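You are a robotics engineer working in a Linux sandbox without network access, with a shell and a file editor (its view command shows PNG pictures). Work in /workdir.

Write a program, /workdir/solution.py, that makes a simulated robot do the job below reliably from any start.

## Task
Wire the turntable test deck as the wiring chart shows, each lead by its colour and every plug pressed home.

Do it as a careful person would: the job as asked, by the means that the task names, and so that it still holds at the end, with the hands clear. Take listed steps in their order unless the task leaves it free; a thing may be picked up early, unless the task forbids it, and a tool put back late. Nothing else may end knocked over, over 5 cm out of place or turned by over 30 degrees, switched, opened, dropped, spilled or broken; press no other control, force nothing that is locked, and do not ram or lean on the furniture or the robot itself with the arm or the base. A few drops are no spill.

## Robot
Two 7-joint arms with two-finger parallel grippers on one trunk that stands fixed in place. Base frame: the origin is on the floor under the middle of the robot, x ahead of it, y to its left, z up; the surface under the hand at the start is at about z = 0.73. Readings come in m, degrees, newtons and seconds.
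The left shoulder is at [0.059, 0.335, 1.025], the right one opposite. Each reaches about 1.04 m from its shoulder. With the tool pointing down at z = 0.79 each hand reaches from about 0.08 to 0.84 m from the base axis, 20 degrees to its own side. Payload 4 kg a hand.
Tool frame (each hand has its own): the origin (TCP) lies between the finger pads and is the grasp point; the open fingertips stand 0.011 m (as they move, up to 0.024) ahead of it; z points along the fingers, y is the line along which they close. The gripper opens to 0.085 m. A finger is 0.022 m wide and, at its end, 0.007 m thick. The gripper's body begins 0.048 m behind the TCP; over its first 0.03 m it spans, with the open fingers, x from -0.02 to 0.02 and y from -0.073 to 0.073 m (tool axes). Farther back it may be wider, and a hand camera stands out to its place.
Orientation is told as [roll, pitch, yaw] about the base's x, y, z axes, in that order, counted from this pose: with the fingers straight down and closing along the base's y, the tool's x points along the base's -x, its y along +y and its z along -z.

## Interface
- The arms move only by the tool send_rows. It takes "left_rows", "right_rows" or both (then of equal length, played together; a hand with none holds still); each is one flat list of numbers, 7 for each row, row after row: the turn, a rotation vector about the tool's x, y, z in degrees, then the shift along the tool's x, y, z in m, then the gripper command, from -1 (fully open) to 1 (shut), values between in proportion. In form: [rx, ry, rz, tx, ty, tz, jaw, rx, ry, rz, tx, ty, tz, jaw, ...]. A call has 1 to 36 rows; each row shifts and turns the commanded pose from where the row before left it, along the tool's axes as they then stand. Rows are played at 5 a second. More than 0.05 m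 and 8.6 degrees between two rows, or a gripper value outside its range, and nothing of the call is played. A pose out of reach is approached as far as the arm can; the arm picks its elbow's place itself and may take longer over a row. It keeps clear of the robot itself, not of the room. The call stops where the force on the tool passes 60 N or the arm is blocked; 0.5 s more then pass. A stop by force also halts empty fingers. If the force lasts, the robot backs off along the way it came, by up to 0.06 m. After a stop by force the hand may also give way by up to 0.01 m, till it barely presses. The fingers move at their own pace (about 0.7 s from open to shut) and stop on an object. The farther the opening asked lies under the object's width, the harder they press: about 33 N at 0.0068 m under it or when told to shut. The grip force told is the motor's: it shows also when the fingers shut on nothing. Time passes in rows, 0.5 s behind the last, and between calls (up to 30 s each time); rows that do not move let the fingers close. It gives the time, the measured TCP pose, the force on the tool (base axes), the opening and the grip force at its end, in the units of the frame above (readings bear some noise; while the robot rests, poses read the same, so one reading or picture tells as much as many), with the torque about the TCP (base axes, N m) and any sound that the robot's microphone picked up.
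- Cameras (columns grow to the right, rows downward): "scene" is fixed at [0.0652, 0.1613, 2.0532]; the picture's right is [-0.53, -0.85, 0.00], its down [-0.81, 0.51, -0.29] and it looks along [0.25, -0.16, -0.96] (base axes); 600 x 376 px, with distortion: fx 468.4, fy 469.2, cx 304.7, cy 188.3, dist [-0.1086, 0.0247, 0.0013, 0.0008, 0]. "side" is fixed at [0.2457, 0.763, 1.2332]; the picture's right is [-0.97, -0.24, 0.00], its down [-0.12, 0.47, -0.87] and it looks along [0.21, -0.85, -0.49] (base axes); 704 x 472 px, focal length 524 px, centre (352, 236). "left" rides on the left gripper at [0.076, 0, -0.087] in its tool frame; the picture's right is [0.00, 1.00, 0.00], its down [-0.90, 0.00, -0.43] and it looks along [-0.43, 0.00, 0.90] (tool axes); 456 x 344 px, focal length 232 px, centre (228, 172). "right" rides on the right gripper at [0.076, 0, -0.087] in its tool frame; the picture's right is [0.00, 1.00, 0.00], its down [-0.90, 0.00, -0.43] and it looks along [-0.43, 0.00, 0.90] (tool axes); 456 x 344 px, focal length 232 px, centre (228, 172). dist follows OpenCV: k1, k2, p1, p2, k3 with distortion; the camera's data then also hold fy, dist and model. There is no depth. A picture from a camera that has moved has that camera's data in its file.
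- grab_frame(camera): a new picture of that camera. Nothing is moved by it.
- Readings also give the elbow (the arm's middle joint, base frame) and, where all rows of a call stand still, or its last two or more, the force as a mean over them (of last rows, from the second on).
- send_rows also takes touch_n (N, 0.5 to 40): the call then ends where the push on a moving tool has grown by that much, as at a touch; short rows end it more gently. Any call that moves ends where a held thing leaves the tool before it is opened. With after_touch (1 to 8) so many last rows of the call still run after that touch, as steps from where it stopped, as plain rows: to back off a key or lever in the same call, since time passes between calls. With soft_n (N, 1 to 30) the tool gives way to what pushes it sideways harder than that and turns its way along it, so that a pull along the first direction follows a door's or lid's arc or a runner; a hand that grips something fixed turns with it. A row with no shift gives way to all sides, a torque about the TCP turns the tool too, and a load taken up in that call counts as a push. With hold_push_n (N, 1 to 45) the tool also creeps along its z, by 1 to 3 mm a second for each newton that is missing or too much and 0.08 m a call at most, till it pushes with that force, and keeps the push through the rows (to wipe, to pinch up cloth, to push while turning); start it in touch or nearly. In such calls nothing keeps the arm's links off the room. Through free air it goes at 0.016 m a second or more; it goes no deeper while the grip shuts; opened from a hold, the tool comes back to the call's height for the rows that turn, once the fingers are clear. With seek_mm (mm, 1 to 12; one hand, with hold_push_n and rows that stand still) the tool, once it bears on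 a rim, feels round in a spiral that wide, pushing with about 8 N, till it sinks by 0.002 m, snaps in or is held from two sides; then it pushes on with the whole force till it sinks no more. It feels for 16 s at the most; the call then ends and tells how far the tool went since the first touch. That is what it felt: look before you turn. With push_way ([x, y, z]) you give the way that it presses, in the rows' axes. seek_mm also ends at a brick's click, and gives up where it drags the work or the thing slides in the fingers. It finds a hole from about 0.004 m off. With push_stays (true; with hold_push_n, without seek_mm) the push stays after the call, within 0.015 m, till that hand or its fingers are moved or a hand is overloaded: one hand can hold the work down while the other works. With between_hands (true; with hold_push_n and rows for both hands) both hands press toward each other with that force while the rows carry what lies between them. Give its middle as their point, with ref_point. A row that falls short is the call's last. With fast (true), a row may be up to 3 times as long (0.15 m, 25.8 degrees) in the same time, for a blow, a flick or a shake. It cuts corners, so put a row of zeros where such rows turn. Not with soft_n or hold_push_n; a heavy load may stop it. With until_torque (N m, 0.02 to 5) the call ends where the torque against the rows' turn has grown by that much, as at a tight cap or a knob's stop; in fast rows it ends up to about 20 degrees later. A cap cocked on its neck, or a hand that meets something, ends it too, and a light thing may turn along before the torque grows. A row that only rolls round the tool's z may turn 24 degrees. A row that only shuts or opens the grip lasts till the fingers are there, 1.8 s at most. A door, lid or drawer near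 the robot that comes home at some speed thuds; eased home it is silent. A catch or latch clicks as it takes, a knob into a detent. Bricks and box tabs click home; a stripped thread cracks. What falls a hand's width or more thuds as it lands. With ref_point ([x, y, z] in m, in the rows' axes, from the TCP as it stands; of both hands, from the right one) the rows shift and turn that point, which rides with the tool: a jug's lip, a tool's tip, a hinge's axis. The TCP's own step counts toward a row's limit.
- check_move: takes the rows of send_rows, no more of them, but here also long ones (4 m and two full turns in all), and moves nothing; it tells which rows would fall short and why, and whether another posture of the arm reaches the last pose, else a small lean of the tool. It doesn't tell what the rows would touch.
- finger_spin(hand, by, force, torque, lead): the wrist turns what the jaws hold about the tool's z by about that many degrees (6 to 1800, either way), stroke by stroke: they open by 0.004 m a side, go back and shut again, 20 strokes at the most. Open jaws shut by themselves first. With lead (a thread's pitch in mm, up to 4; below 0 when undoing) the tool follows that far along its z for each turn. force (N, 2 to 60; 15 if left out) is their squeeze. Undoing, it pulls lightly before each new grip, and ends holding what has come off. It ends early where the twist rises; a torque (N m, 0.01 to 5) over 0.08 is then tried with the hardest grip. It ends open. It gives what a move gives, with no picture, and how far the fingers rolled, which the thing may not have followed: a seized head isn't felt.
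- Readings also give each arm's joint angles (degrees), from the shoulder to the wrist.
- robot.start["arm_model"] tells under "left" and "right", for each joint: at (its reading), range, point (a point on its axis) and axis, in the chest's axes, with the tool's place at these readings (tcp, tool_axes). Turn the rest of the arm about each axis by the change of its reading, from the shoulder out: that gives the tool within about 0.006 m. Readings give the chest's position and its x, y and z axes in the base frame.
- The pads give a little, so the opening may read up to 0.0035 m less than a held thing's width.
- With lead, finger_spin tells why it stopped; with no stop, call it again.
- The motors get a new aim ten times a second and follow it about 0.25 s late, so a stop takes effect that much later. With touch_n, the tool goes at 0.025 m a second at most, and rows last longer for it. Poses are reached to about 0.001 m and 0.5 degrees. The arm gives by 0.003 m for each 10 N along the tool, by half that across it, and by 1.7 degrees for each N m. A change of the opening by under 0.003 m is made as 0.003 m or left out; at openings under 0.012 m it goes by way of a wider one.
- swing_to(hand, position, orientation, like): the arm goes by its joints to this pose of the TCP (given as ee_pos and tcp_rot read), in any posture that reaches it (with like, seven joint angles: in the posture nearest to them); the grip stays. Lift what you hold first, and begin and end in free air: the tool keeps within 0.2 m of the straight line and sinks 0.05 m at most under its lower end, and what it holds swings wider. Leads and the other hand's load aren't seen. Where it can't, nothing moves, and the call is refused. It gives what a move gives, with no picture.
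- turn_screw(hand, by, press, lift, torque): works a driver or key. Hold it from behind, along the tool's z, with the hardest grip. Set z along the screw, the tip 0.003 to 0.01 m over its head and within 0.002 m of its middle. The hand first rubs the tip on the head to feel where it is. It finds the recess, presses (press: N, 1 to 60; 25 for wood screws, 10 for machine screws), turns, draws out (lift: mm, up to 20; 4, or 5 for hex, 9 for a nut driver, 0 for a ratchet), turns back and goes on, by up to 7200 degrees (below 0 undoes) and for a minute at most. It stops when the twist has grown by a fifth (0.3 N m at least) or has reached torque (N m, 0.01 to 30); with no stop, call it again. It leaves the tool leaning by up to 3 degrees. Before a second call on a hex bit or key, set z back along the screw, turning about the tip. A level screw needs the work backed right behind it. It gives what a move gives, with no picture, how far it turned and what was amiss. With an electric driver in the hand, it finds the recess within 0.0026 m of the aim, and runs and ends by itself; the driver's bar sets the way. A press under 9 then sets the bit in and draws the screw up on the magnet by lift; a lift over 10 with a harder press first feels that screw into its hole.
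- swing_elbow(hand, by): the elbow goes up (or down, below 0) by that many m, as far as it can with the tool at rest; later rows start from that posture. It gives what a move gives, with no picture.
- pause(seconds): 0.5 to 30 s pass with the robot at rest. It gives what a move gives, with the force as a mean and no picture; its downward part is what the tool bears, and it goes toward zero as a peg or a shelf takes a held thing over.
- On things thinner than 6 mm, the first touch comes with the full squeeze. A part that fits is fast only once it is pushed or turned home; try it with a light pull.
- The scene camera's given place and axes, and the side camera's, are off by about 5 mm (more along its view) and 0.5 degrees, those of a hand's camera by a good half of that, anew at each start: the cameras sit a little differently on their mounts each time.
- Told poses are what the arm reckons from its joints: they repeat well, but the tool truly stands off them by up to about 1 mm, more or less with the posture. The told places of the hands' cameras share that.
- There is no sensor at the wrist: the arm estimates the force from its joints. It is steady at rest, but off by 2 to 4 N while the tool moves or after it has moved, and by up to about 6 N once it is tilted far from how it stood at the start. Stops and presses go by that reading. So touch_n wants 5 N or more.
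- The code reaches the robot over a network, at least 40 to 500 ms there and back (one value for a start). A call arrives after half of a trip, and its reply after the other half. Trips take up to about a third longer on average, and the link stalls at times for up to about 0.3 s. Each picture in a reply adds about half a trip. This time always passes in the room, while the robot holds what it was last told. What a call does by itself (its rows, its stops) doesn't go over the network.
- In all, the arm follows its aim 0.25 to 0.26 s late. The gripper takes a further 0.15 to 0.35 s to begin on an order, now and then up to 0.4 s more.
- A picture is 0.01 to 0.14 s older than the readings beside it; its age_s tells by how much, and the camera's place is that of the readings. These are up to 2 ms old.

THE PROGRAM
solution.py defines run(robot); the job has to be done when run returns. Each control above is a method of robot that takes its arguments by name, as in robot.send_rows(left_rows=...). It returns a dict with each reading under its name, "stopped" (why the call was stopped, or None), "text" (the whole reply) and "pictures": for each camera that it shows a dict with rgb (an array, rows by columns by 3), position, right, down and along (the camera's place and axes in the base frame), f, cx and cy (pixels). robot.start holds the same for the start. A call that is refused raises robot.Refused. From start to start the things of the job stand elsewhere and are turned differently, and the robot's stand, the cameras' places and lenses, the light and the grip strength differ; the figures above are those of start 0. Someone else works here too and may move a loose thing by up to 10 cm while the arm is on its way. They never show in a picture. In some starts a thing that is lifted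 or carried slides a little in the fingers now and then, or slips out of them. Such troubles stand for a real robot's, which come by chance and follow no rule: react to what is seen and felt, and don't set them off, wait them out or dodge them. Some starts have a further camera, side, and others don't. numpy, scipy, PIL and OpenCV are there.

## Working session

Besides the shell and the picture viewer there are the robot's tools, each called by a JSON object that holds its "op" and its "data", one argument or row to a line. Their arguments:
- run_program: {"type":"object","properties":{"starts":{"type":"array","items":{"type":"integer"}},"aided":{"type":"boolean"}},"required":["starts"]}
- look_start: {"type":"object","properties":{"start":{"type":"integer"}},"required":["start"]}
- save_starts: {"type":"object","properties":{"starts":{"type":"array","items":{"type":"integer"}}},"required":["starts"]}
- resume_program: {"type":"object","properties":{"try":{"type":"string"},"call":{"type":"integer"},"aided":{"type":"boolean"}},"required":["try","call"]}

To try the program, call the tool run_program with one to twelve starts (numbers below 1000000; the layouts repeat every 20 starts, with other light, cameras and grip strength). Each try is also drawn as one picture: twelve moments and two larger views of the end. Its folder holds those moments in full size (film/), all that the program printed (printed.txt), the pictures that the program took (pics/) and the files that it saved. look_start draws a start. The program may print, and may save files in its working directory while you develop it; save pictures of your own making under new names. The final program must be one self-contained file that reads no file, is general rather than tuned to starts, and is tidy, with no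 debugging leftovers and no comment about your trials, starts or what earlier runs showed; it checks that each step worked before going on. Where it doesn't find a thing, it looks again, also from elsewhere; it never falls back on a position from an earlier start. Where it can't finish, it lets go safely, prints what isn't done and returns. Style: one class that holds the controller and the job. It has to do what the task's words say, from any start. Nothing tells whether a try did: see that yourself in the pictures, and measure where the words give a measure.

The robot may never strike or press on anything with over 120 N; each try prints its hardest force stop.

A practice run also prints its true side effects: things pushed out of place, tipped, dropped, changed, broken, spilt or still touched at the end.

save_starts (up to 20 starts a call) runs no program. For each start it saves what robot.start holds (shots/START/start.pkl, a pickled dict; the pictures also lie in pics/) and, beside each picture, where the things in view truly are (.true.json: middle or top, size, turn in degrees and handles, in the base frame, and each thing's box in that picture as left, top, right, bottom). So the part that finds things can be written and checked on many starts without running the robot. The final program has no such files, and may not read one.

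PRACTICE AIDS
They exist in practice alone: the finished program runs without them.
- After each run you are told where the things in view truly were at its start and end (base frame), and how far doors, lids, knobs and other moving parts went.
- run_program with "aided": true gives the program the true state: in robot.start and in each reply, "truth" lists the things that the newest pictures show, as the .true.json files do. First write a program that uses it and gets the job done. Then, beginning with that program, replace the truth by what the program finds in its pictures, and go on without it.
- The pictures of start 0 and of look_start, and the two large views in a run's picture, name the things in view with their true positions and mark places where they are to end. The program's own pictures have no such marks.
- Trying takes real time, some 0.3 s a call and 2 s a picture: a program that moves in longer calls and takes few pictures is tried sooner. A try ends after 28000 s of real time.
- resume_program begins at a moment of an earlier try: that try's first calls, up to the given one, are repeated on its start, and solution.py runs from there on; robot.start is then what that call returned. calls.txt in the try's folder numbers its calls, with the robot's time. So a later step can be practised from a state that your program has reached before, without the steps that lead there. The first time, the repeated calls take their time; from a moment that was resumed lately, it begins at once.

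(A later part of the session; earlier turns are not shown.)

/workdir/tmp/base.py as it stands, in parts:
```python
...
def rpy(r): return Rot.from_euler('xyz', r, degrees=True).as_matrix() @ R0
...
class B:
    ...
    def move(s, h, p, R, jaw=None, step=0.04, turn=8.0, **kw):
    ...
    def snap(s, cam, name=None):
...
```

{"op": "run_program", "data": {
  "starts": [0],
  "aided": true
}}

```text
start 0: the program ran to its end; ended at 22 s after 24 calls; force stops 0; side effects: none; picture: runs/003_start0/film.png
truly, at the start (base frame, m): black lead middle [0.45, -0.186, 0.733]; black plug middle [0.364, -0.149, 0.736], turned -83.0 degrees; black plug middle [0.369, -0.193, 0.736], turned -83.0 degrees; red lead middle [0.45, 0.271, 0.733]; red plug middle [0.386, 0.34, 0.736], turned -124.0 degrees; red plug middle [0.362, 0.303, 0.736], turned -124.0 degrees; yellow lead middle [0.364, 0.123, 0.733]; yellow plug middle [0.284, 0.111, 0.736], turned -88.0 degrees; yellow plug middle [0.286, 0.067, 0.736], turned -88.0 degrees; blue lead middle [0.546, -0.353, 0.733]; blue plug middle [0.456, -0.325, 0.736], turned -94.0 degrees; blue plug middle [0.454, -0.369, 0.736], turned -94.0 degrees; wiring chart middle [0.711, -0.06, 0.863], turned -95.0 degrees; display lens middle [0.369, -0.45, 0.737], turned -85.0 degrees; scrap tray middle [0.469, 0.515, 0.742], turned -90.0 degrees
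truly, at the end (base frame, m): black lead middle [0.45, -0.186, 0.733]; black plug middle [0.364, -0.149, 0.736], turned -83.0 degrees; black plug middle [0.369, -0.193, 0.736], turned -83.0 degrees; red lead middle [0.45, 0.271, 0.733]; red plug middle [0.386, 0.34, 0.736], turned -124.0 degrees; red plug middle [0.362, 0.303, 0.736], turned -124.0 degrees; yellow lead middle [0.364, 0.123, 0.733]; yellow plug middle [0.284, 0.111, 0.736], turned -88.0 degrees; yellow plug middle [0.286, 0.067, 0.736], turned -88.0 degrees; blue lead middle [0.546, -0.353, 0.733]; blue plug middle [0.456, -0.325, 0.736], turned -94.0 degrees; blue plug middle [0.454, -0.369, 0.736], turned -94.0 degrees; display lens middle [0.369, -0.45, 0.737], turned -85.0 degrees; backing plate middle [0.554, -0.555, 0.736], turned -88.0 degrees; circuit board middle [0.369, -0.585, 0.742], turned -92.0 degrees; wiring chart middle [0.711, -0.06, 0.863], turned -95.0 degrees
lock: 1.6
left_ee_pos: [0.5016, 0.2079, 1.0549]
left_tcp_rot: [0.0, 0.0, 0.0]
left_wrist_force: [-0.2, -0.2, -0.2]
left_torque: [0.0, 0.14, 0.06]
left_finger_gap: 0.0851
left_finger_force: 0.0
left_joint angles: [-6.8, 24.3, -34.4, 78.3, 13.6, 81.5, 152.7]
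left_elbow: [0.228, 0.3561, 1.41]
right_ee_pos: [0.4488, -0.3503, 1.0501]
right_tcp_rot: [0.1, -0.2, 0.0]
right_wrist_force: [0.0, 1.4, 1.9]
right_torque: [-0.09, 0.1, 0.03]
right_finger_gap: 0.0851
right_finger_force: 0.0
right_joint angles: [-52.5, 27.4, -74.8, 91.3, 26.7, 81.6, 155.5]
right_elbow: [0.1669, -0.486, 1.401]
right joints allow a turn about the tool's z of: [360.0, -50.0]
chest position: [-0.0001, -0.0, 1.0248]
chest axes: [[1.0, -0.0001, 0.0], [0.0001, 1.0, 0.0], [0.0, 0.0, 1.0]]
move left [0.45 0.   0.95] err [1.1 0.4 1.6] [ 0.  -0.1  0.1] F [-0.3, -0.1, -0.2] gap 0.0851 0.0 J [18.6, 48.4, -34.3, 60.6, 10.7, 91.0, 132.5] None [] 1.3 4.3
taken dict_keys(['stopped', 'text', 'taken', 'truth', 'pictures'])
snap 1 left 0.3
move left [0.47 0.   0.85] err [-1.4 -0.1 -2.1] [-0.1 -0.   0.1] F [0.0, -0.3, -0.2] gap 0.0851 0.0 J [19.4, 49.9, -31.3, 75.4, 18.0, 68.0, 129.5] None [] 1.1 7.2
snap 2 left 0.5
move left [0.47 0.07 0.81] err [0.9 0.3 1. ] [-0.2 -0.1 -0.4] F [0.0, -0.2, -0.3] gap 0.0851 0.1 J [15.5, 43.1, -26.5, 96.1, 24.7, 46.5, 127.3] None [] 0.6 8.6
snap 3 left 0.3
snap 4 side 0.5
move left [ 0.47 -0.09  0.81] err [ 0.3 -0.9 -1.8] [0.4 0.3 0.2] F [0.0, 0.4, -0.8] gap 0.0851 0.1 J [33.1, 54.1, -25.8, 71.4, 24.0, 60.2, 118.2] None [] 0.9 11.1
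snap 5 left 0.4
move left [ 0.4  -0.09  0.82] err [0.1 0.7 0.9] [-0.3 -0.1 -0.3] F [-0.4, -1.0, -0.3] gap 0.0851 0.0 J [74.2, 40.8, 12.4, 104.2, 42.2, 29.0, 78.3] None [] 0.9 13.0
snap 6 left 0.5
snap 7 side 0.5
move left [0.4  0.07 0.82] err [-1.8  0.3  0.2] [ 0.  -0.1  0.1] F [1.0, -1.2, -1.8] gap 0.0851 0.0 J [83.5, 35.5, 39.5, 131.2, 62.8, 2.4, 64.2] None [] 0.9 15.2
snap 8 left 0.3
move left [0.31 0.09 0.8 ] err [ 1.1 -1.  -0.1] [ 0.  -0.2  0. ] F [0.5, -0.6, -1.3] gap 0.0851 0.1 J [27.5, 31.8, -22.0, 123.5, 24.7, 28.7, 111.6] None [] 1.0 17.4
snap 9 left 0.4
move left [0.3  0.09 0.77] err [-0.8  0.6 -0.4] [0.1 0.2 0.2] F [0.4, -0.1, -1.0] gap 0.0851 0.0 J [31.5, 35.5, -18.1, 126.0, 28.0, 22.5, 107.3] None [] 0.5 18.7
snap 10 left 0.5
move left [0.3  0.09 0.78] err [ 0.6 -0.3  0.8] [ 0.1 -0.1 -0.2] F [0.2, -0.1, -0.1] gap 0.0851 0.0 J [6.4, 62.8, -37.0, 90.4, 7.5, 72.6, 138.0] None [] 1.0 21.0
snap 11 left 0.4
snap 12 side 0.6
snap 13 scene 0.5
```

```bash
cd /workdir; ls -R runs/003_start0 | head -80; head -30 runs/003_start0/printed.txt; cat runs/003_start0/calls.txt | cut -c1-200 | head -30
```

```text
runs/003_start0:
calls.txt
film
film.png
pics
printed.txt
snap01_left.pkl
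snap02_left.pkl
snap03_left.pkl
snap04_side.pkl
snap05_left.pkl
snap06_left.pkl
snap07_side.pkl
snap08_left.pkl
snap09_left.pkl
snap10_left.pkl
snap11_left.pkl
snap12_side.pkl
snap13_scene.pkl
solution.py

runs/003_start0/film:
00_0s.png
01_0s.png
02_7s.png
03_7s.png
04_13s.png
05_13s.png
06_19s.png
07_19s.png
08_22s.png
09_22s.png
10_22s.png
11_22s.png

runs/003_start0/pics:
000_left.json
000_left.png
000_right.json
000_right.png
000_scene.json
000_scene.png
000_side.json
000_side.png
003_left.json
003_left.png
004_left.json
004_left.png
007_left.json
007_left.png
009_left.json
009_left.png
010_side.json
010_side.png
012_left.json
012_left.png
015_left.json
015_left.png
016_side.json
016_side.png
018_left.json
018_left.png
020_left.json
020_left.png
023_left.json
023_left.png
025_left.json
025_left.png
026_side.json
026_side.png
027_scene.json
027_scene.png
/workdir/runs/003_start0 True
move right [ 0.45 -0.35  1.05] err [-1.2 -0.3  0.1] [ 0.1 -0.2  0. ] F [0.0, 1.4, 1.9] gap 0.0851 0.0 J [-52.5, 27.4, -74.8, 91.3, 26.7, 81.6, 155.5] None [] 0.8 1.6
clock: 1.6
left_ee_pos: [0.5016, 0.2079, 1.0549]
left_tcp_rot: [0.0, 0.0, 0.0]
left_wrist_force: [-0.2, -0.2, -0.2]
left_torque: [0.0, 0.14, 0.06]
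left_finger_gap: 0.0851
left_finger_force: 0.0
left_joint angles: [-6.8, 24.3, -34.4, 78.3, 13.6, 81.5, 152.7]
left_elbow: [0.228, 0.3561, 1.41]
right_ee_pos: [0.4488, -0.3503, 1.0501]
right_tcp_rot: [0.1, -0.2, 0.0]
right_wrist_force: [0.0, 1.4, 1.9]
right_torque: [-0.09, 0.1, 0.03]
right_finger_gap: 0.0851
right_finger_force: 0.0
right_joint angles: [-52.5, 27.4, -74.8, 91.3, 26.7, 81.6, 155.5]
right_elbow: [0.1669, -0.486, 1.401]
right joints allow a turn about the tool's z of: [360.0, -50.0]
chest position: [-0.0001, -0.0, 1.0248]
chest axes: [[1.0, -0.0001, 0.0], [0.0001, 1.0, 0.0], [0.0, 0.0, 1.0]]
move left [0.45 0.   0.95] err [1.1 0.4 1.6] [ 0.  -0.1  0.1] F [-0.3, -0.1, -0.2] gap 0.0851 0.0 J [18.6, 48.4, -34.3, 60.6, 10.7, 91.0, 132.5] None [] 1.3 4.3
taken dict_keys(['stopped', 'text', 'taken', 'truth', 'pictures'])
snap 1 left 0.3
move left [0.47 0.   0.85] err [-1.4 -0.1 -2.1] [-0.1 -0.   0.1] F [0.0, -0.3, -0.2] gap 0.0851 0.0 J [19.4, 49.9, -31.3, 75.4, 18.0, 68.0, 129.5] None [] 1.1 7.2
snap 2 left 0.5
move left [0.47 0.07 0.81] err [0.9 0.3 1. ] [-0.2 -0.1 -0.4] F [0.0, -0.2, -0.3] gap 0.0851 0.1 J [15.5, 43.1, -26.5, 96.1, 24.7, 46.5, 127.3] None [] 0.6 8.6
snap 3 left 0.3
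snap 4 side 0.5
1 1.6 s send_rows
2 4.3 s send_rows
3 4.6 s grab_frame
4 4.9 s grab_frame
5 7.2 s send_rows
6 7.4 s grab_frame
7 8.6 s send_rows
8 8.8 s grab_frame
9 9.2 s grab_frame
10 11.1 s send_rows
11 11.3 s grab_frame
12 13.0 s send_rows
13 13.2 s grab_frame
14 13.6 s grab_frame
15 15.2 s send_rows
16 15.4 s grab_frame
17 17.4 s send_rows
18 17.6 s grab_frame
19 18.7 s send_rows
20 18.9 s grab_frame
21 21.0 s send_rows
22 21.2 s grab_frame
23 21.6 s grab_frame
24 21.9 s grab_frame
```

View /workdir/runs/003_start0/film.png

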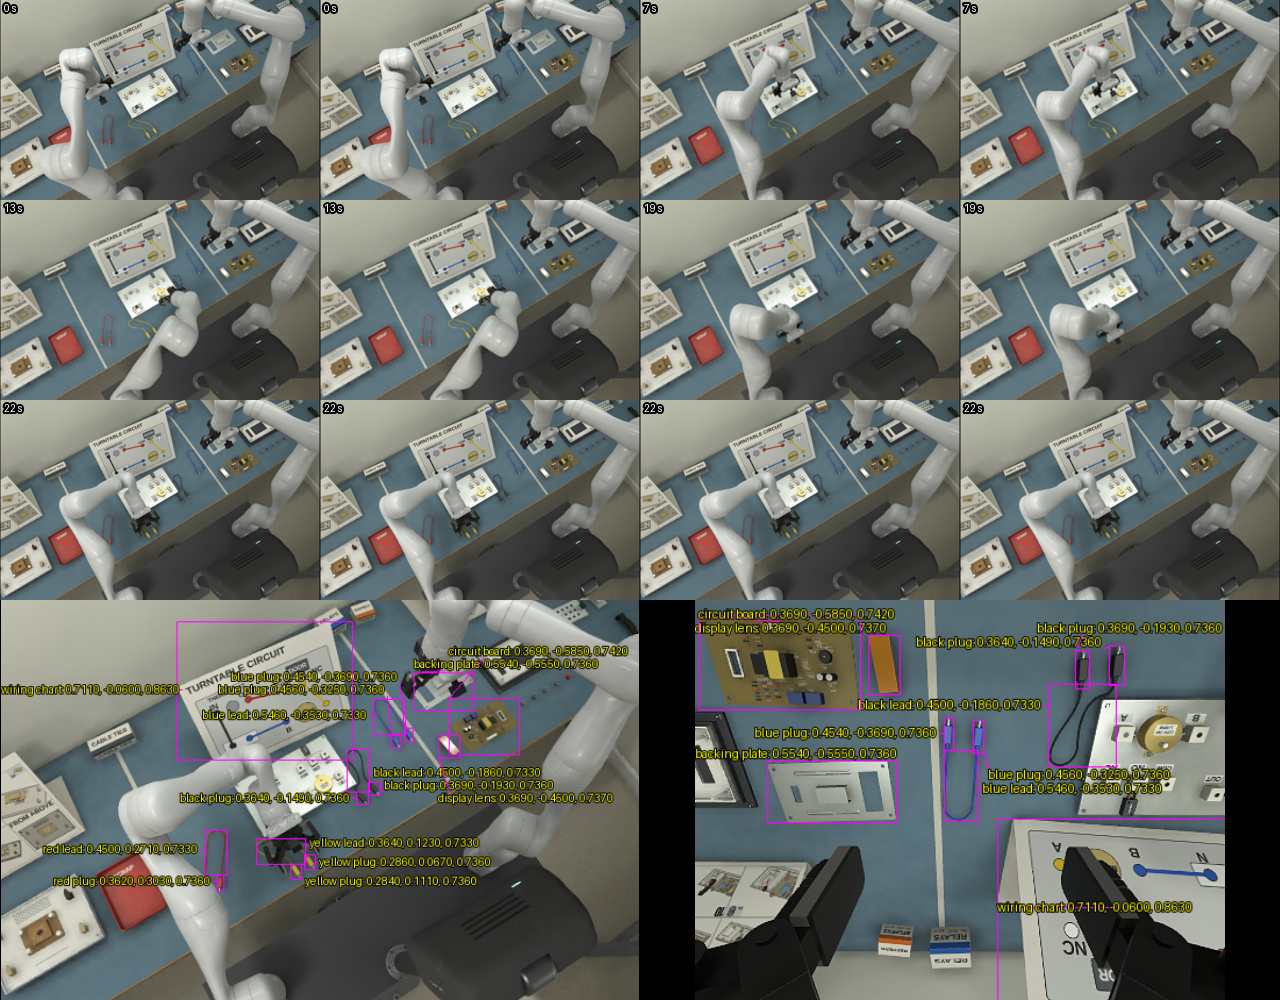

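```bash
cd /workdir; cat > tmp/m.py <<'E'
import sys,cv2,numpy as np,pickle
# usage: m.py out cols scale files...
out,cols,sc=sys.argv[1],int(sys.argv[2]),float(sys.argv[3])
ims=[]
for f in sys.argv[4:]:
    if f.endswith('.pkl'):
        d=pickle.load(open(f,'rb')); d=d[0] if isinstance(d,(tuple,list)) else d
        im=d['rgb'][:,:,::-1]
    else: im=cv2.imread(f)
    im=cv2.resize(im,None,fx=sc,fy=sc,interpolation=cv2.INTER_CUBIC).copy()
    cv2.putText(im,f.split('/')[-1],(5,18),0,0.55,(0,0,255),2)
    ims.append(im)
H=max(i.shape[0] for i in ims);W=max(i.shape[1] for i in ims)
ims=[cv2.copyMakeBorder(i,0,H-i.shape[0],0,W-i.shape[1],0) for i in ims]
while len(ims)%cols: ims.append(ims[0]*0)
cv2.imwrite(out,np.vstack([np.hstack(ims[j:j+cols]) for j in range(0,len(ims),cols)]))
E
R=runs/003_start0; python3 tmp/m.py tmp/a.png 2 2 $R/snap01* $R/snap02* $R/snap03* $R/snap05*;  python3 tmp/m.py tmp/b.png 2 2 $R/snap06* $R/snap08* $R/snap10* $R/snap11*; python3 tmp/m.py tmp/c.png 2 1.3 $R/snap07* $R/snap12*
```

```text
(no output)
```

View /workdir/tmp/a.png

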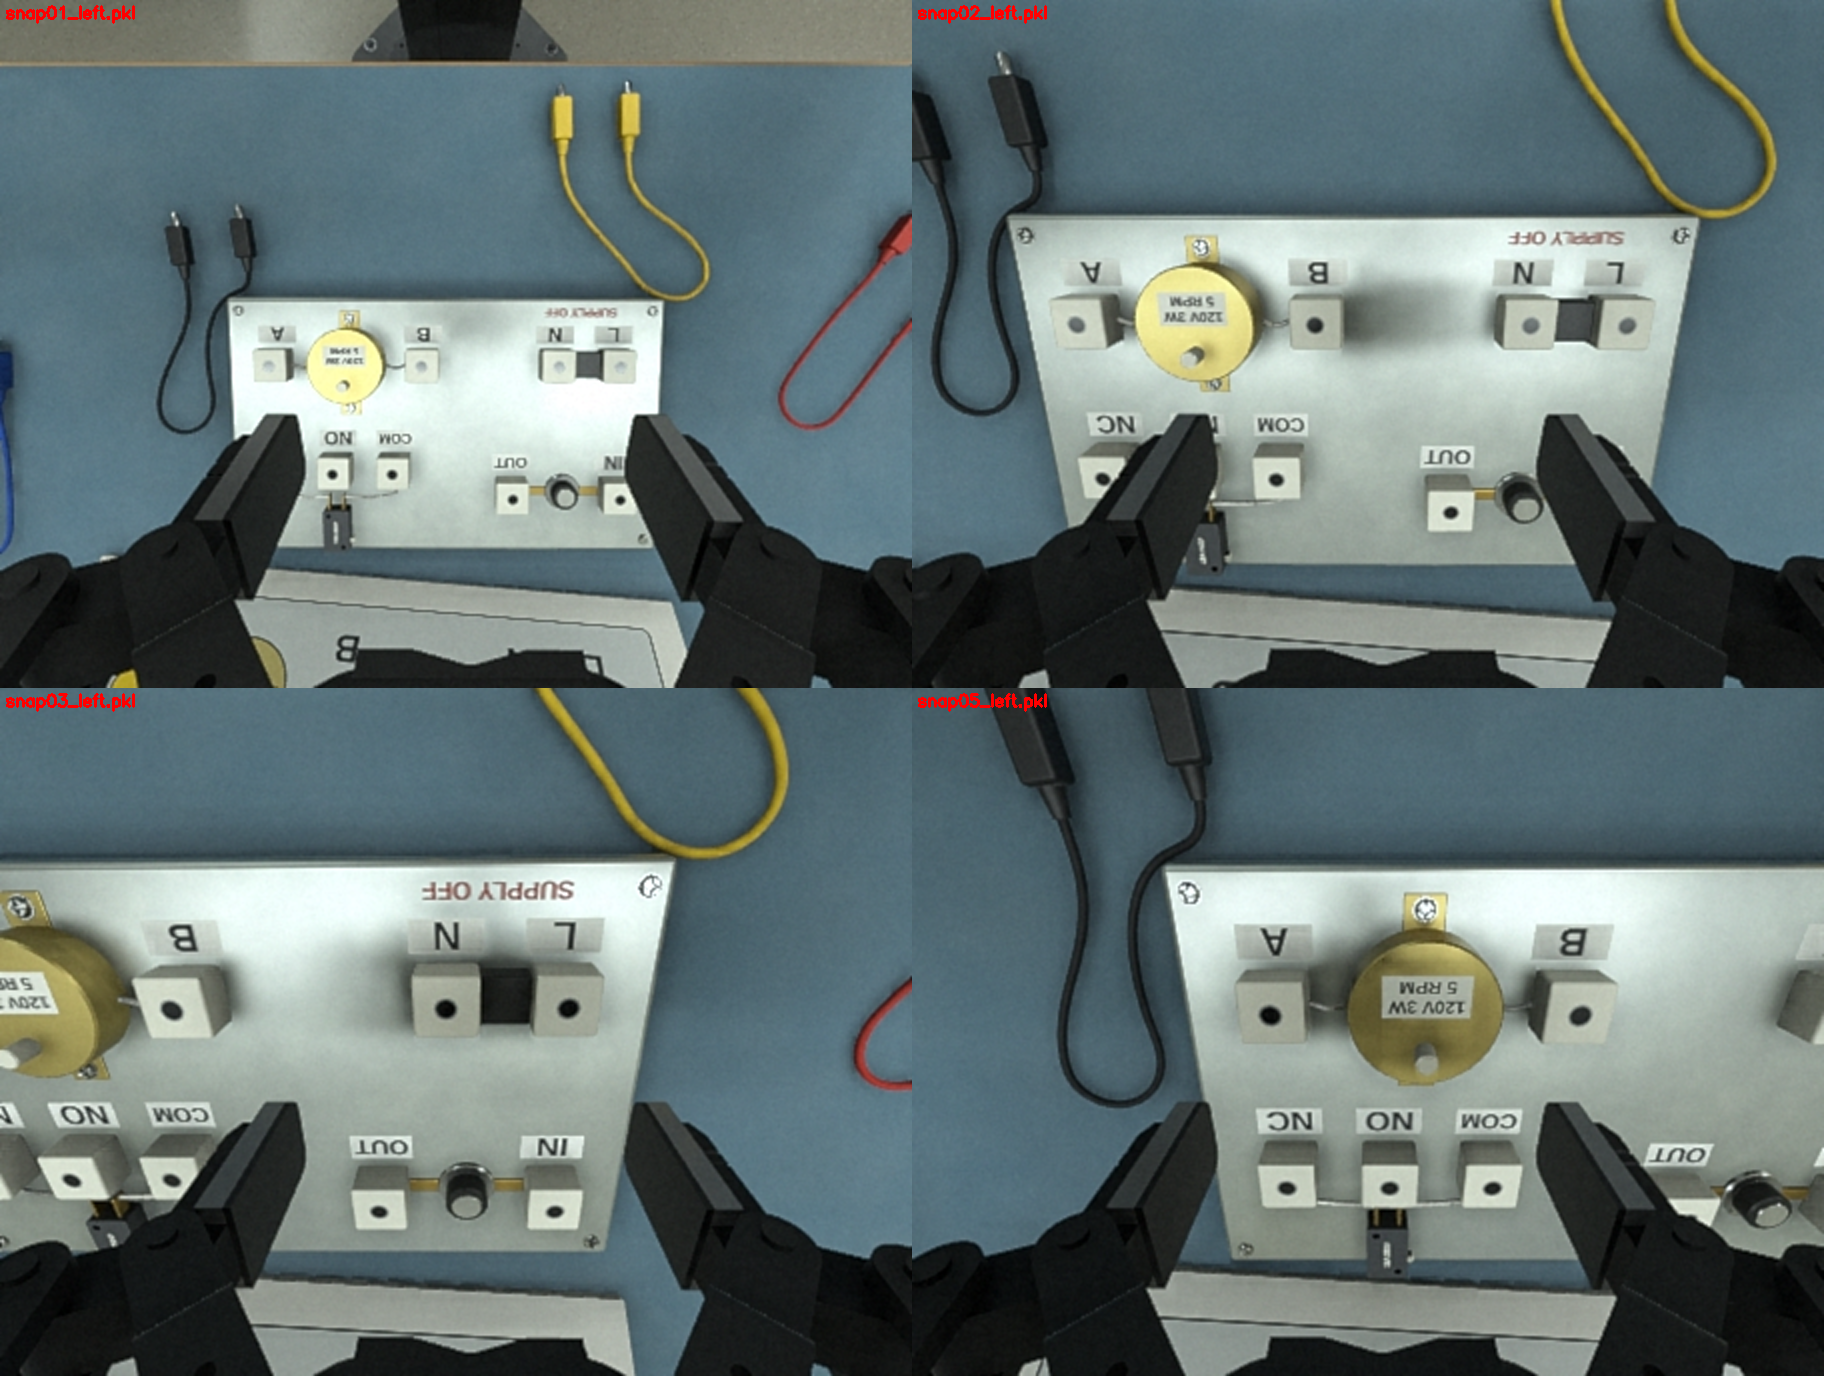

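View /workdir/tmp/b.png

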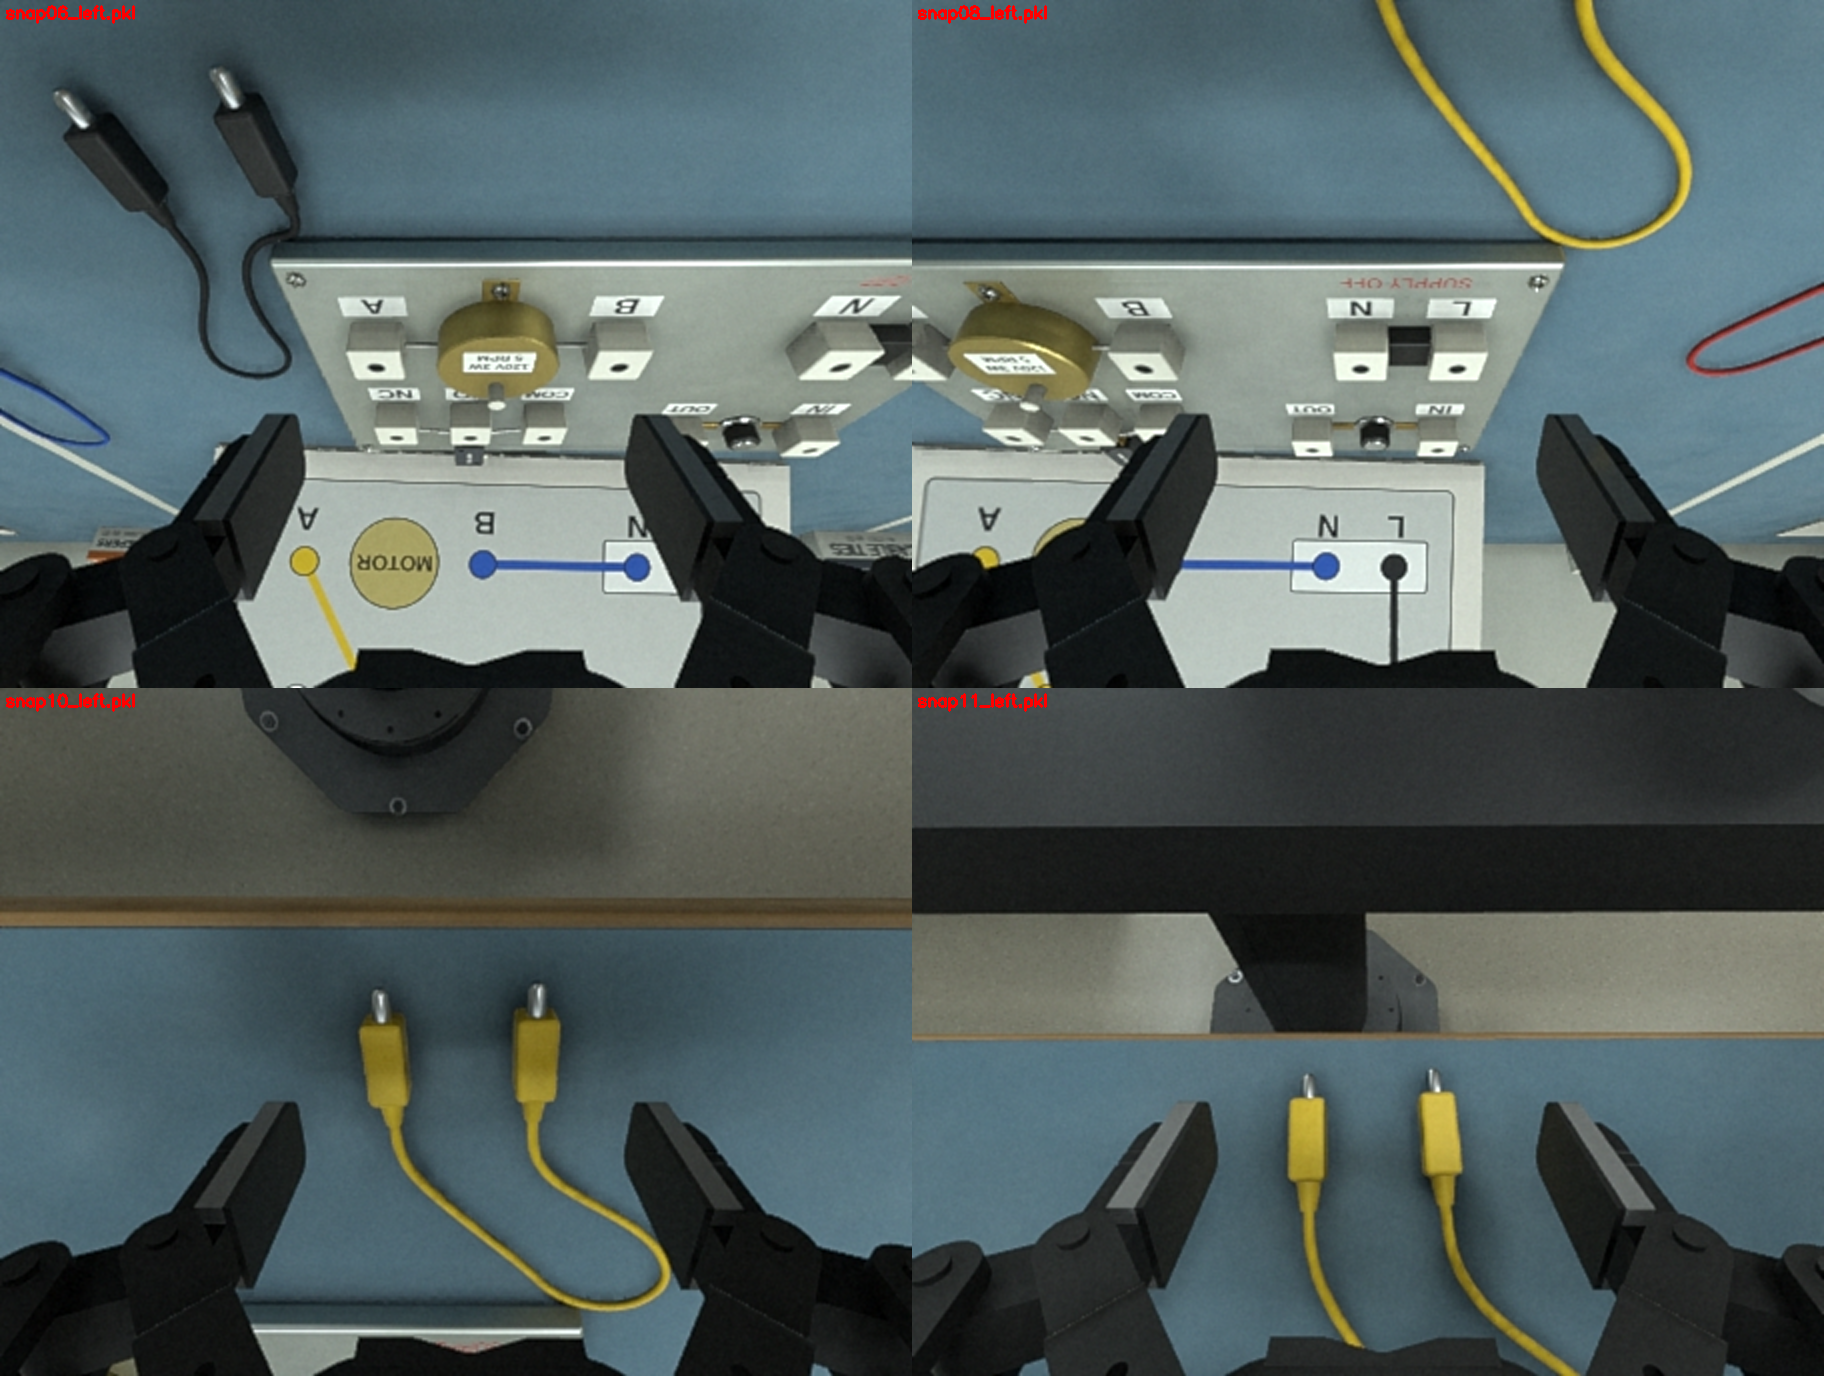

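View /workdir/tmp/c.png

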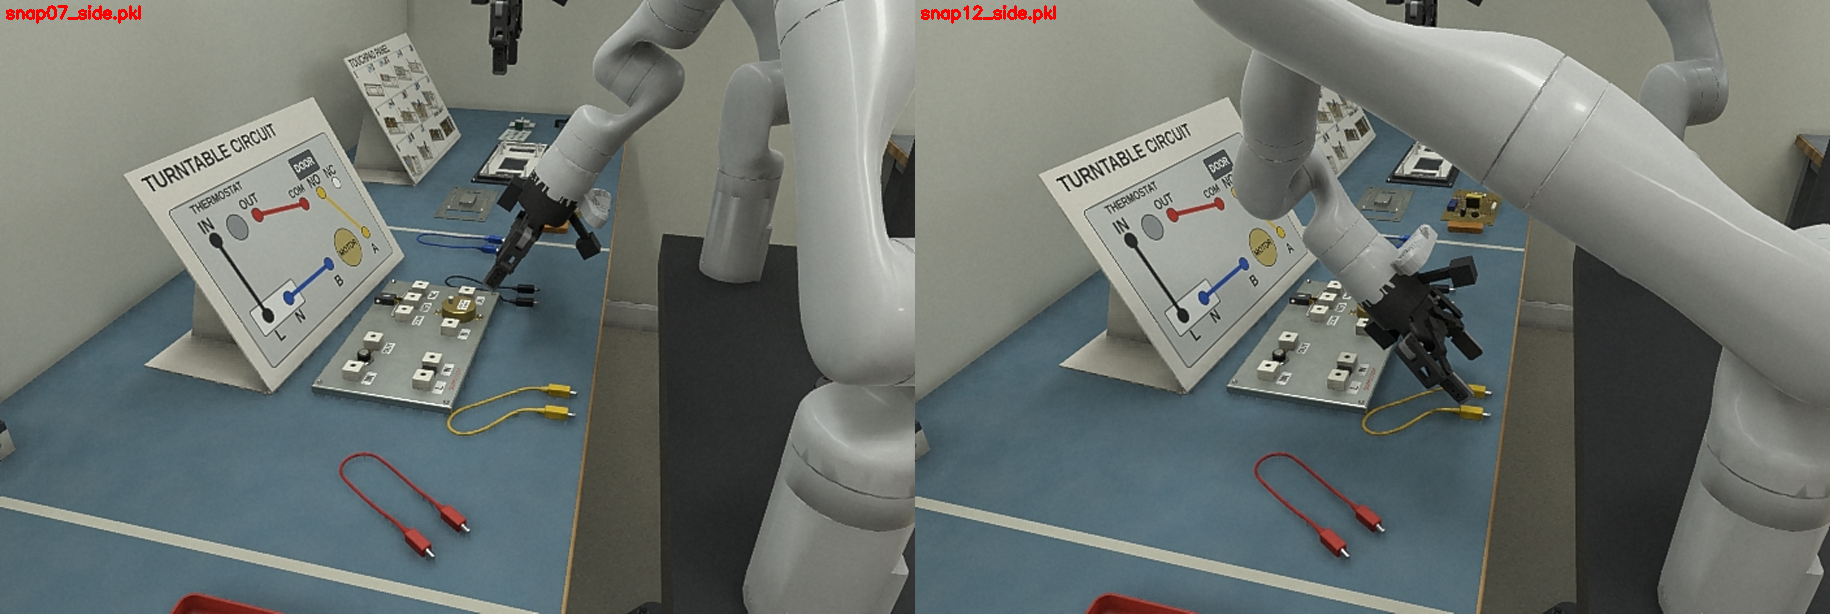

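```bash
cd /workdir; cat > tmp/tri.py <<'E'
import pickle,numpy as np,cv2
R='runs/003_start0/'
def L(n): return pickle.load(open(R+f'snap{n:02d}_left.pkl','rb'))[0]
obs={
1:dict(A=(269,366),B=(421,366),N=(560,366),L=(621,367),NO=(332,474),COM=(392,474),OUT=(513,499),IN=(621,499),c0=(228,297),c1=(664,298),sh=(343,386),s0=(238,311),s1=(653,311),s2=(643,539)),
2:dict(A=(165,325),B=(403,325),N=(619,325),L=(715,325),NC=(191,479),COM=(365,479),OUT=(539,513),c0=(94,213),c1=(789,215),sh=(279,358),s0=(113,235),s1=(769,236)),
3:dict(B=(171,323),N=(446,321),L=(569,320),NO=(72,493),COM=(172,493),OUT=(379,524),IN=(555,524),c1=(677,170),s1=(651,199),s2=(591,553),c2=(604,562)),
5:dict(A=(358,328),B=(668,328),NC=(375,500),NO=(478,500),COM=(580,500),c0=(251,176),sh=(514,377),s0=(277,204),s3=(333,561),c3=(320,571)),
6:dict(A=(376,367),B=(619,367),N=(840,366),NC=(396,437),NO=(470,437),COM=(544,437),IN=(796,450),c0=(270,262),sh=(497,405),s0=(296,280)),
8:dict(B=(231,369),N=(448,369),L=(546,369),OUT=(400,450),IN=(526,450),c1=(651,264),s1=(626,283),sh=(117,406)),
}
P={n:L(n) for n in obs}
def ray(p,u,v):
    d=p['along']+p['right']*(u-p['cx'])/p['f']+p['down']*(v-p['cy'])/p['f']; return d/np.linalg.norm(d)
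names=sorted({k for o in obs.values() for k in o})
for k in names:
    A=np.zeros((3,3));b=np.zeros(3);rs=[]
    for n,o in obs.items():
        if k in o:
            u,v=o[k][0]/2,o[k][1]/2
            d=ray(P[n],u,v);M=np.eye(3)-np.outer(d,d);A+=M;b+=M@P[n]['position'];rs.append((M,P[n]['position']))
    if len(rs)<2: continue
    X=np.linalg.solve(A,b)
    print(k,np.round(X,4),[round(1000*np.linalg.norm(M@(X-c)),1) for M,c in rs])
d=pickle.load(open(R+'snap10_left.pkl','rb'));print(d[2]); print(d[1].keys()); print({k:v for k,v in d[0].items() if k!='rgb'}, d[1]['left_ee_pos'],d[1]['left_tcp_rot'])
E
python3 tmp/tri.py
```

```text
A [ 0.4533 -0.122   0.7569] [np.float64(0.6), np.float64(0.2), np.float64(0.7), np.float64(0.1)]
B [ 0.4532 -0.0222  0.7573] [np.float64(0.5), np.float64(0.3), np.float64(0.3), np.float64(0.3), np.float64(0.2), np.float64(0.2)]
COM [ 0.5263 -0.042   0.7568] [np.float64(0.3), np.float64(0.5), np.float64(0.3), np.float64(0.6), np.float64(0.1)]
IN [0.5462 0.1111 0.7554] [np.float64(3.0), np.float64(0.6), np.float64(4.0), np.float64(0.9)]
L [0.453  0.108  0.7577] [np.float64(1.0), np.float64(0.4), np.float64(0.5), np.float64(0.3)]
N [0.4528 0.0679 0.7575] [np.float64(1.2), np.float64(0.2), np.float64(0.5), np.float64(0.5), np.float64(0.6)]
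NC [ 0.5262 -0.1221  0.7569] [np.float64(0.3), np.float64(0.4), np.float64(0.2)]
NO [ 0.5265 -0.082   0.7567] [np.float64(0.3), np.float64(0.1), np.float64(0.4), np.float64(0.2)]
OUT [0.5432 0.0391 0.7572] [np.float64(0.6), np.float64(0.1), np.float64(0.4), np.float64(0.3)]
c0 [ 0.4083 -0.1542  0.7414] [np.float64(0.5), np.float64(0.4), np.float64(0.8), np.float64(0.1)]
c1 [0.4085 0.1408 0.7417] [np.float64(1.4), np.float64(0.3), np.float64(0.3), np.float64(1.5)]
s0 [ 0.4173 -0.1476  0.7416] [np.float64(0.5), np.float64(0.3), np.float64(0.6), np.float64(0.1)]
s1 [0.4172 0.1337 0.7426] [np.float64(1.0), np.float64(0.2), np.float64(0.2), np.float64(0.8)]
s2 [0.58   0.1347 0.7411] [np.float64(0.5), np.float64(0.5)]
sh [ 0.4648 -0.0716  0.7681] [np.float64(1.2), np.float64(0.8), np.float64(1.4), np.float64(0.7), np.float64(0.4)]
[{'name': 'black lead', 'centre': [0.45, -0.186, 0.733], 'corners': [[0.394, -0.189, 0.736], [0.498, -0.214, 0.732], [0.504, -0.189, 0.732], [0.389, -0.146, 0.736]], 'top_z': 0.736}, {'name': 'black plug', 'centre': [0.364, -0.149, 0.736], 'size': [0.012, 0.012, 0.036], 'yaw': -83.0, 'tilt': 90, 'foot_top_z': [0.73, 0.742]}, {'name': 'black plug', 'centre': [0.369, -0.193, 0.736], 'size': [0.012, 0.012, 0.036], 'yaw': -83.0, 'tilt': 90, 'foot_top_z': [0.73, 0.742]}, {'name': 'red lead', 'centre': [0.45, 0.271, 0.733], 'corners': [[0.383, 0.289, 0.736], [0.482, 0.23, 0.732], [0.5, 0.257, 0.732], [0.407, 0.326, 0.736]], 'top_z': 0.736}, {'name': 'red plug', 'centre': [0.386, 0.34, 0.736], 'size': [0.012, 0.012, 0.036], 'yaw': -124.0, 'tilt': 90, 'foot_top_z': [0.73, 0.742]}, {'name': 'red plug', 'centre': [0.362, 0.303, 0.736], 'size': [0.012, 0.012, 0.036], 'yaw': -124.0, 'tilt': 90, 'foot_top_z': [0.73, 0.742]}, {'name': 'yellow lead', 'centre': [0.364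, 0.123, 0.733], 'corners': [[0.31, 0.112, 0.736], [0.312, 0.069, 0.736], [0.409, 0.15, 0.732], [0.395, 0.171, 0.732]], 'top_z': 0.736}, {'name': 'yellow plug', 'centre': [0.284, 0.111, 0.736], 'size': [0.012, 0.012, 0.036], 'yaw': -88.0, 'tilt': 90, 'foot_top_z': [0.73, 0.742]}, {'name': 'yellow plug', 'centre': [0.286, 0.067, 0.736], 'size': [0.012, 0.012, 0.036], 'yaw': -88.0, 'tilt': 90, 'foot_top_z': [0.73, 0.742]}, {'name': 'blue lead', 'centre': [0.546, -0.353, 0.733], 'corners': [[0.479, -0.371, 0.736], [0.594, -0.372, 0.732], [0.597, -0.34, 0.732], [0.482, -0.327, 0.736]], 'top_z': 0.736}, {'name': 'blue plug', 'centre': [0.456, -0.325, 0.736], 'size': [0.012, 0.012, 0.036], 'yaw': -94.0, 'tilt': 90, 'foot_top_z': [0.73, 0.742]}, {'name': 'blue plug', 'centre': [0.454, -0.369, 0.736], 'size': [0.012, 0.012, 0.036], 'yaw': -94.0, 'tilt': 90, 'foot_top_z': [0.73, 0.742]}, {'name': 'display lens', 'centre': [0.369, -0.45, 0.737], 'size': [0.026, 0.066, 0.014], 'yaw': -85.0, 'tilt': 0, 'foot_top_z': [0.73, 0.744]}, {'name': 'backing plate', 'centre': [0.554, -0.555, 0.736], 'size': [0.186, 0.104, 0.013], 'yaw': -88.0, 'tilt': 0, 'foot_top_z': [0.73, 0.743]}, {'name': 'circuit board', 'centre': [0.369, -0.585, 0.742], 'size': [0.186, 0.104, 0.024], 'yaw': -92.0, 'tilt': 0, 'foot_top_z': [0.73, 0.754]}, {'name': 'wiring chart', 'centre': [0.711, -0.06, 0.863], 'size': [0.42, 0.193, 0.265], 'yaw': -95.0, 'tilt': 0, 'foot_top_z': [0.73, 0.995]}]
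dict_keys(['stopped', 'text', 'clock', 'left_ee_pos', 'left_tcp_rot', 'left_wrist_force', 'left_torque', 'left_finger_gap', 'left_finger_force', 'left_joint angles', 'left_elbow', 'right_ee_pos', 'right_tcp_rot', 'right_wrist_force', 'right_torque', 'right_finger_gap', 'right_finger_force', 'right_joint angles', 'right_elbow', "left joints allow a turn about the tool's z of", 'chest position', 'chest axes', 'truth'])
{'position': array([0.2238, 0.0898, 0.8564]), 'right': array([-0.0033,  1.    ,  0.0028]), 'down': array([0.9041, 0.0018, 0.4272]), 'along': array([ 0.4272,  0.004 , -0.9041]), 'f': 232.2, 'cx': 228.0, 'cy': 172.0, 'age_s': 0.033} [0.2992, 0.0906, 0.7696] [0.1, 0.2, 0.2]
```

```bash
cd /workdir; cat >> tmp/base.py <<'E'
    def still(s,h,n,jaw=None,**kw):
        if jaw is not None: s.jaw[h]=jaw
        s.last = s.r.send_rows(**{h+'_rows':[0,0,0,0,0,0,s.jaw[h]]*n},**kw)
        print('still',h,s.last[h+'_ee_pos'],s.last[h+'_tcp_rot'],'F',s.last[h+'_wrist_force'],'T',s.last[h+'_torque'],'gap',s.last[h+'_finger_gap'],s.last[h+'_finger_force'],s.last['stopped'],s.last['clock'],{k:v for k,v in s.last.items() if not k.startswith(('left','right','chest','text','truth','pictures','clock','stopped'))})
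    def truth(s,name,cam='scene'):
        t=s.r.grab_frame(camera=cam)['truth']
        o=[x for x in t if x['name']==name]
        print(name,[(x['centre'],x.get('yaw'),x.get('tilt')) for x in o])
        return o
def J(g): return 1-2*g/0.085
E
cat tmp/base.py > solution.py; cat >> solution.py <<'E'
def run(robot):
    b = B(robot)
    b.move('right', [0.40,-0.35,1.0], rpy([0,0,0]))
    c=np.array([0.286,0.067,0.736]); a=np.radians(-178); p=np.array([np.cos(a),np.sin(a),0])
    R=rpy([0,45,2])
    apex=c+p*(0.008-0.018); apex[2]=0.731
    tcp=apex-R@[-0.011,0,0.024]
    b.move('left', tcp+[0,0,0.06], R, J(0.035))
    b.move('left', tcp+[0,0,0.01], R)
    b.snap('left')
    b.move('left', tcp, R, step=0.004)
    b.still('left',2)
    b.snap('left')
    b.still('left',4,1)
    b.snap('left')
    b.move('left', tcp+[0,0,0.05], R, step=0.02)
    b.snap('left'); b.snap('side')
    b.truth('yellow plug')
    tip=R.T@(c+p*0.018-tcp); ax=R.T@p
    print('tip',tip,ax)
    R2=rpy([0,-45,0])
    S=np.array([0.526,-0.082,0.757])
    b.move('left', np.array([0.35,0.03,0.87])-R2@tip, R2, step=0.02)
    b.snap('left'); b.snap('side')
    b.move('left', S+[0,0,0.06]-R2@tip, R2, step=0.02)
    b.snap('left'); b.snap('side')
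    b.move('left', S+[0,0,0.005]-R2@tip, R2, step=0.01)
    b.still('left',2)
    b.snap('left'); b.snap('side')
    b.move('right', [0.526,-0.20,0.86], rpy([0,-30,90]))
    b.snap('right')
    b.truth('yellow plug','right')
    b.still('left',3,hold_push_n=25,seek_mm=4,push_way=[float(v) for v in ax])
    print(b.last['text'])
    b.snap('left'); b.snap('right')
    b.truth('yellow plug','right')
E
```

```text
(no output)
```

{"op": "run_program", "data": {
  "starts": [0],
  "aided": true
}}

```text
start 0: the program ran to its end; ended at 34 s after 30 calls; force stops 0; side effects: yellow wire b is still touched; picture: runs/004_start0/film.png
truly, at the start (base frame, m): black lead middle [0.45, -0.186, 0.733]; black plug middle [0.364, -0.149, 0.736], turned -83.0 degrees; black plug middle [0.369, -0.193, 0.736], turned -83.0 degrees; red lead middle [0.45, 0.271, 0.733]; red plug middle [0.386, 0.34, 0.736], turned -124.0 degrees; red plug middle [0.362, 0.303, 0.736], turned -124.0 degrees; yellow lead middle [0.364, 0.123, 0.733]; yellow plug middle [0.284, 0.111, 0.736], turned -88.0 degrees; yellow plug middle [0.286, 0.067, 0.736], turned -88.0 degrees; blue lead middle [0.546, -0.353, 0.733]; blue plug middle [0.456, -0.325, 0.736], turned -94.0 degrees; blue plug middle [0.454, -0.369, 0.736], turned -94.0 degrees; wiring chart middle [0.711, -0.06, 0.863], turned -95.0 degrees; display lens middle [0.369, -0.45, 0.737], turned -85.0 degrees; scrap tray middle [0.469, 0.515, 0.742], turned -90.0 degrees
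truly, at the end (base frame, m): black lead middle [0.45, -0.186, 0.733]; black plug middle [0.364, -0.149, 0.736], turned -83.0 degrees; black plug middle [0.369, -0.193, 0.736], turned -83.0 degrees; red lead middle [0.45, 0.271, 0.733]; red plug middle [0.386, 0.34, 0.736], turned -124.0 degrees; red plug middle [0.362, 0.303, 0.736], turned -124.0 degrees; yellow lead middle [0.497, -0.002, 0.795]; yellow plug middle [0.394, 0.035, 0.74], turned -116.0 degrees; yellow plug middle [0.527, -0.085, 0.767], turned -91.0 degrees; blue lead middle [0.546, -0.353, 0.733]; blue plug middle [0.456, -0.325, 0.736], turned -94.0 degrees; blue plug middle [0.454, -0.369, 0.736], turned -94.0 degrees; wiring chart middle [0.711, -0.06, 0.863], turned -95.0 degrees; display lens middle [0.369, -0.45, 0.737], turned -85.0 degrees; backing plate middle [0.554, -0.555, 0.736], turned -88.0 degrees; circuit board middle [0.369, -0.585, 0.742], turned -92.0 degrees
0.03   0.9072] err [-0.7 -1.1  0.2] [-0.2 -0.  -0.1] F [0.6, 0.1, -2.3] gap 0.0119 32.5 J [98.9, 24.6, 24.2, 131.5, 69.8, 36.4, 40.4] None [] 4.1 16.9
snap 6 left 0.7
snap 7 side 0.9
move left [ 0.5063 -0.082   0.8542] err [ 0.5  0.3 -1.5] [ 0.4 -0.2  0. ] F [0.0, 0.2, -1.1] gap 0.0119 32.7 J [74.4, 44.9, 20.5, 101.7, 65.4, 27.6, 60.3] None [] 3.9 20.6
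snap 8 left 0.8
snap 9 side 1.1
move left [ 0.5063 -0.082   0.7992] err [-0.4  0.   0.4] [-0.   0.1  0.1] F [1.5, 0.1, -0.4] gap 0.0119 32.8 J [78.0, 52.3, 26.4, 102.5, 70.2, 20.5, 49.6] None [] 2.3 23.3
still left [0.5059, -0.0821, 0.8] [-0.1, -44.9, 0.1] F [1.3, -0.1, -0.5] T [0.15, 0.12, 0.04] gap 0.0119 33.0 None 24.4 {}
snap 10 left 0.5
snap 11 side 0.9
move right [ 0.526 -0.2    0.86 ] err [-28.6 -34.7  31.8] [ -5.4   5.5 -20.2] F [0.5, 0.7, 0.1] gap 0.0851 0.1 J [-28.7, 104.2, -139.7, 106.8, 87.8, 117.2, 175.4] None [] 3.0 28.6
snap 12 right 0.8
yellow plug [([0.395, 0.036, 0.741], -118.0, 63), ([0.526, -0.082, 0.78], -91.0, 1)]
still left [0.5059, -0.0846, 0.7851] [-0.9, -48.0, 0.4] F [1.9, -0.9, -1.3] T [0.15, 0.1, 0.13] gap 0.0119 33.0 stopped in row 3 (left hand): it sank and bears again, or is held from two sides; the commanded pose is now the measured one 33.2 {'the left tool went since the first touch': [-0.0007, -0.0012, -0.009], 'heard': 'snap'}
clock: 33.2
left_ee_pos: [0.5059, -0.0846, 0.7851]
left_tcp_rot: [-0.9, -48.0, 0.4]
left_wrist_force: [1.9, -0.9, -1.3]
left_mean force: [0.02, -0.13, 8.26]
left_torque: [0.15, 0.1, 0.13]
left_finger_gap: 0.0119
left_finger_force: 33.0
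left_joint angles: [84.1, 57.4, 34.2, 103.7, 77.2, 15.9, 36.8]
left_elbow: [0.1031, -0.0241, 1.2478]
right_ee_pos: [0.4974, -0.235, 0.892]
right_tcp_rot: [4.9, -23.7, 67.6]
right_wrist_force: [0.4, 0.6, -0.1]
right_mean force: [0.8, 0.81, -0.01]
right_torque: [0.03, -0.12, -0.06]
right_finger_gap: 0.0851
right_finger_force: 0.0
right_joint angles: [-28.7, 104.2, -139.6, 106.8, 87.8, 117.1, 175.4]
right_elbow: [0.4109, -0.5409, 0.9258]
left joints allow a turn about the tool's z of: [140.0, -350.0]
the left tool went since the first touch: [-0.0007, -0.0012, -0.009]
chest position: [-0.0001, -0.0, 1.0248]
chest axes: [[1.0, 0.0, 0.0], [0.0, 1.0, 0.0], [0.0, 0.0, 1.0]]
heard: snap
stopped in row 3 (left hand): it sank and bears again, or is held from two sides; the commanded pose is now the measured one
snap 13 left 0.5
snap 14 right 0.6
yellow plug [([0.394, 0.035, 0.74], -116.0, 65), ([0.527, -0.085, 0.767], -91.0, 2)]
```

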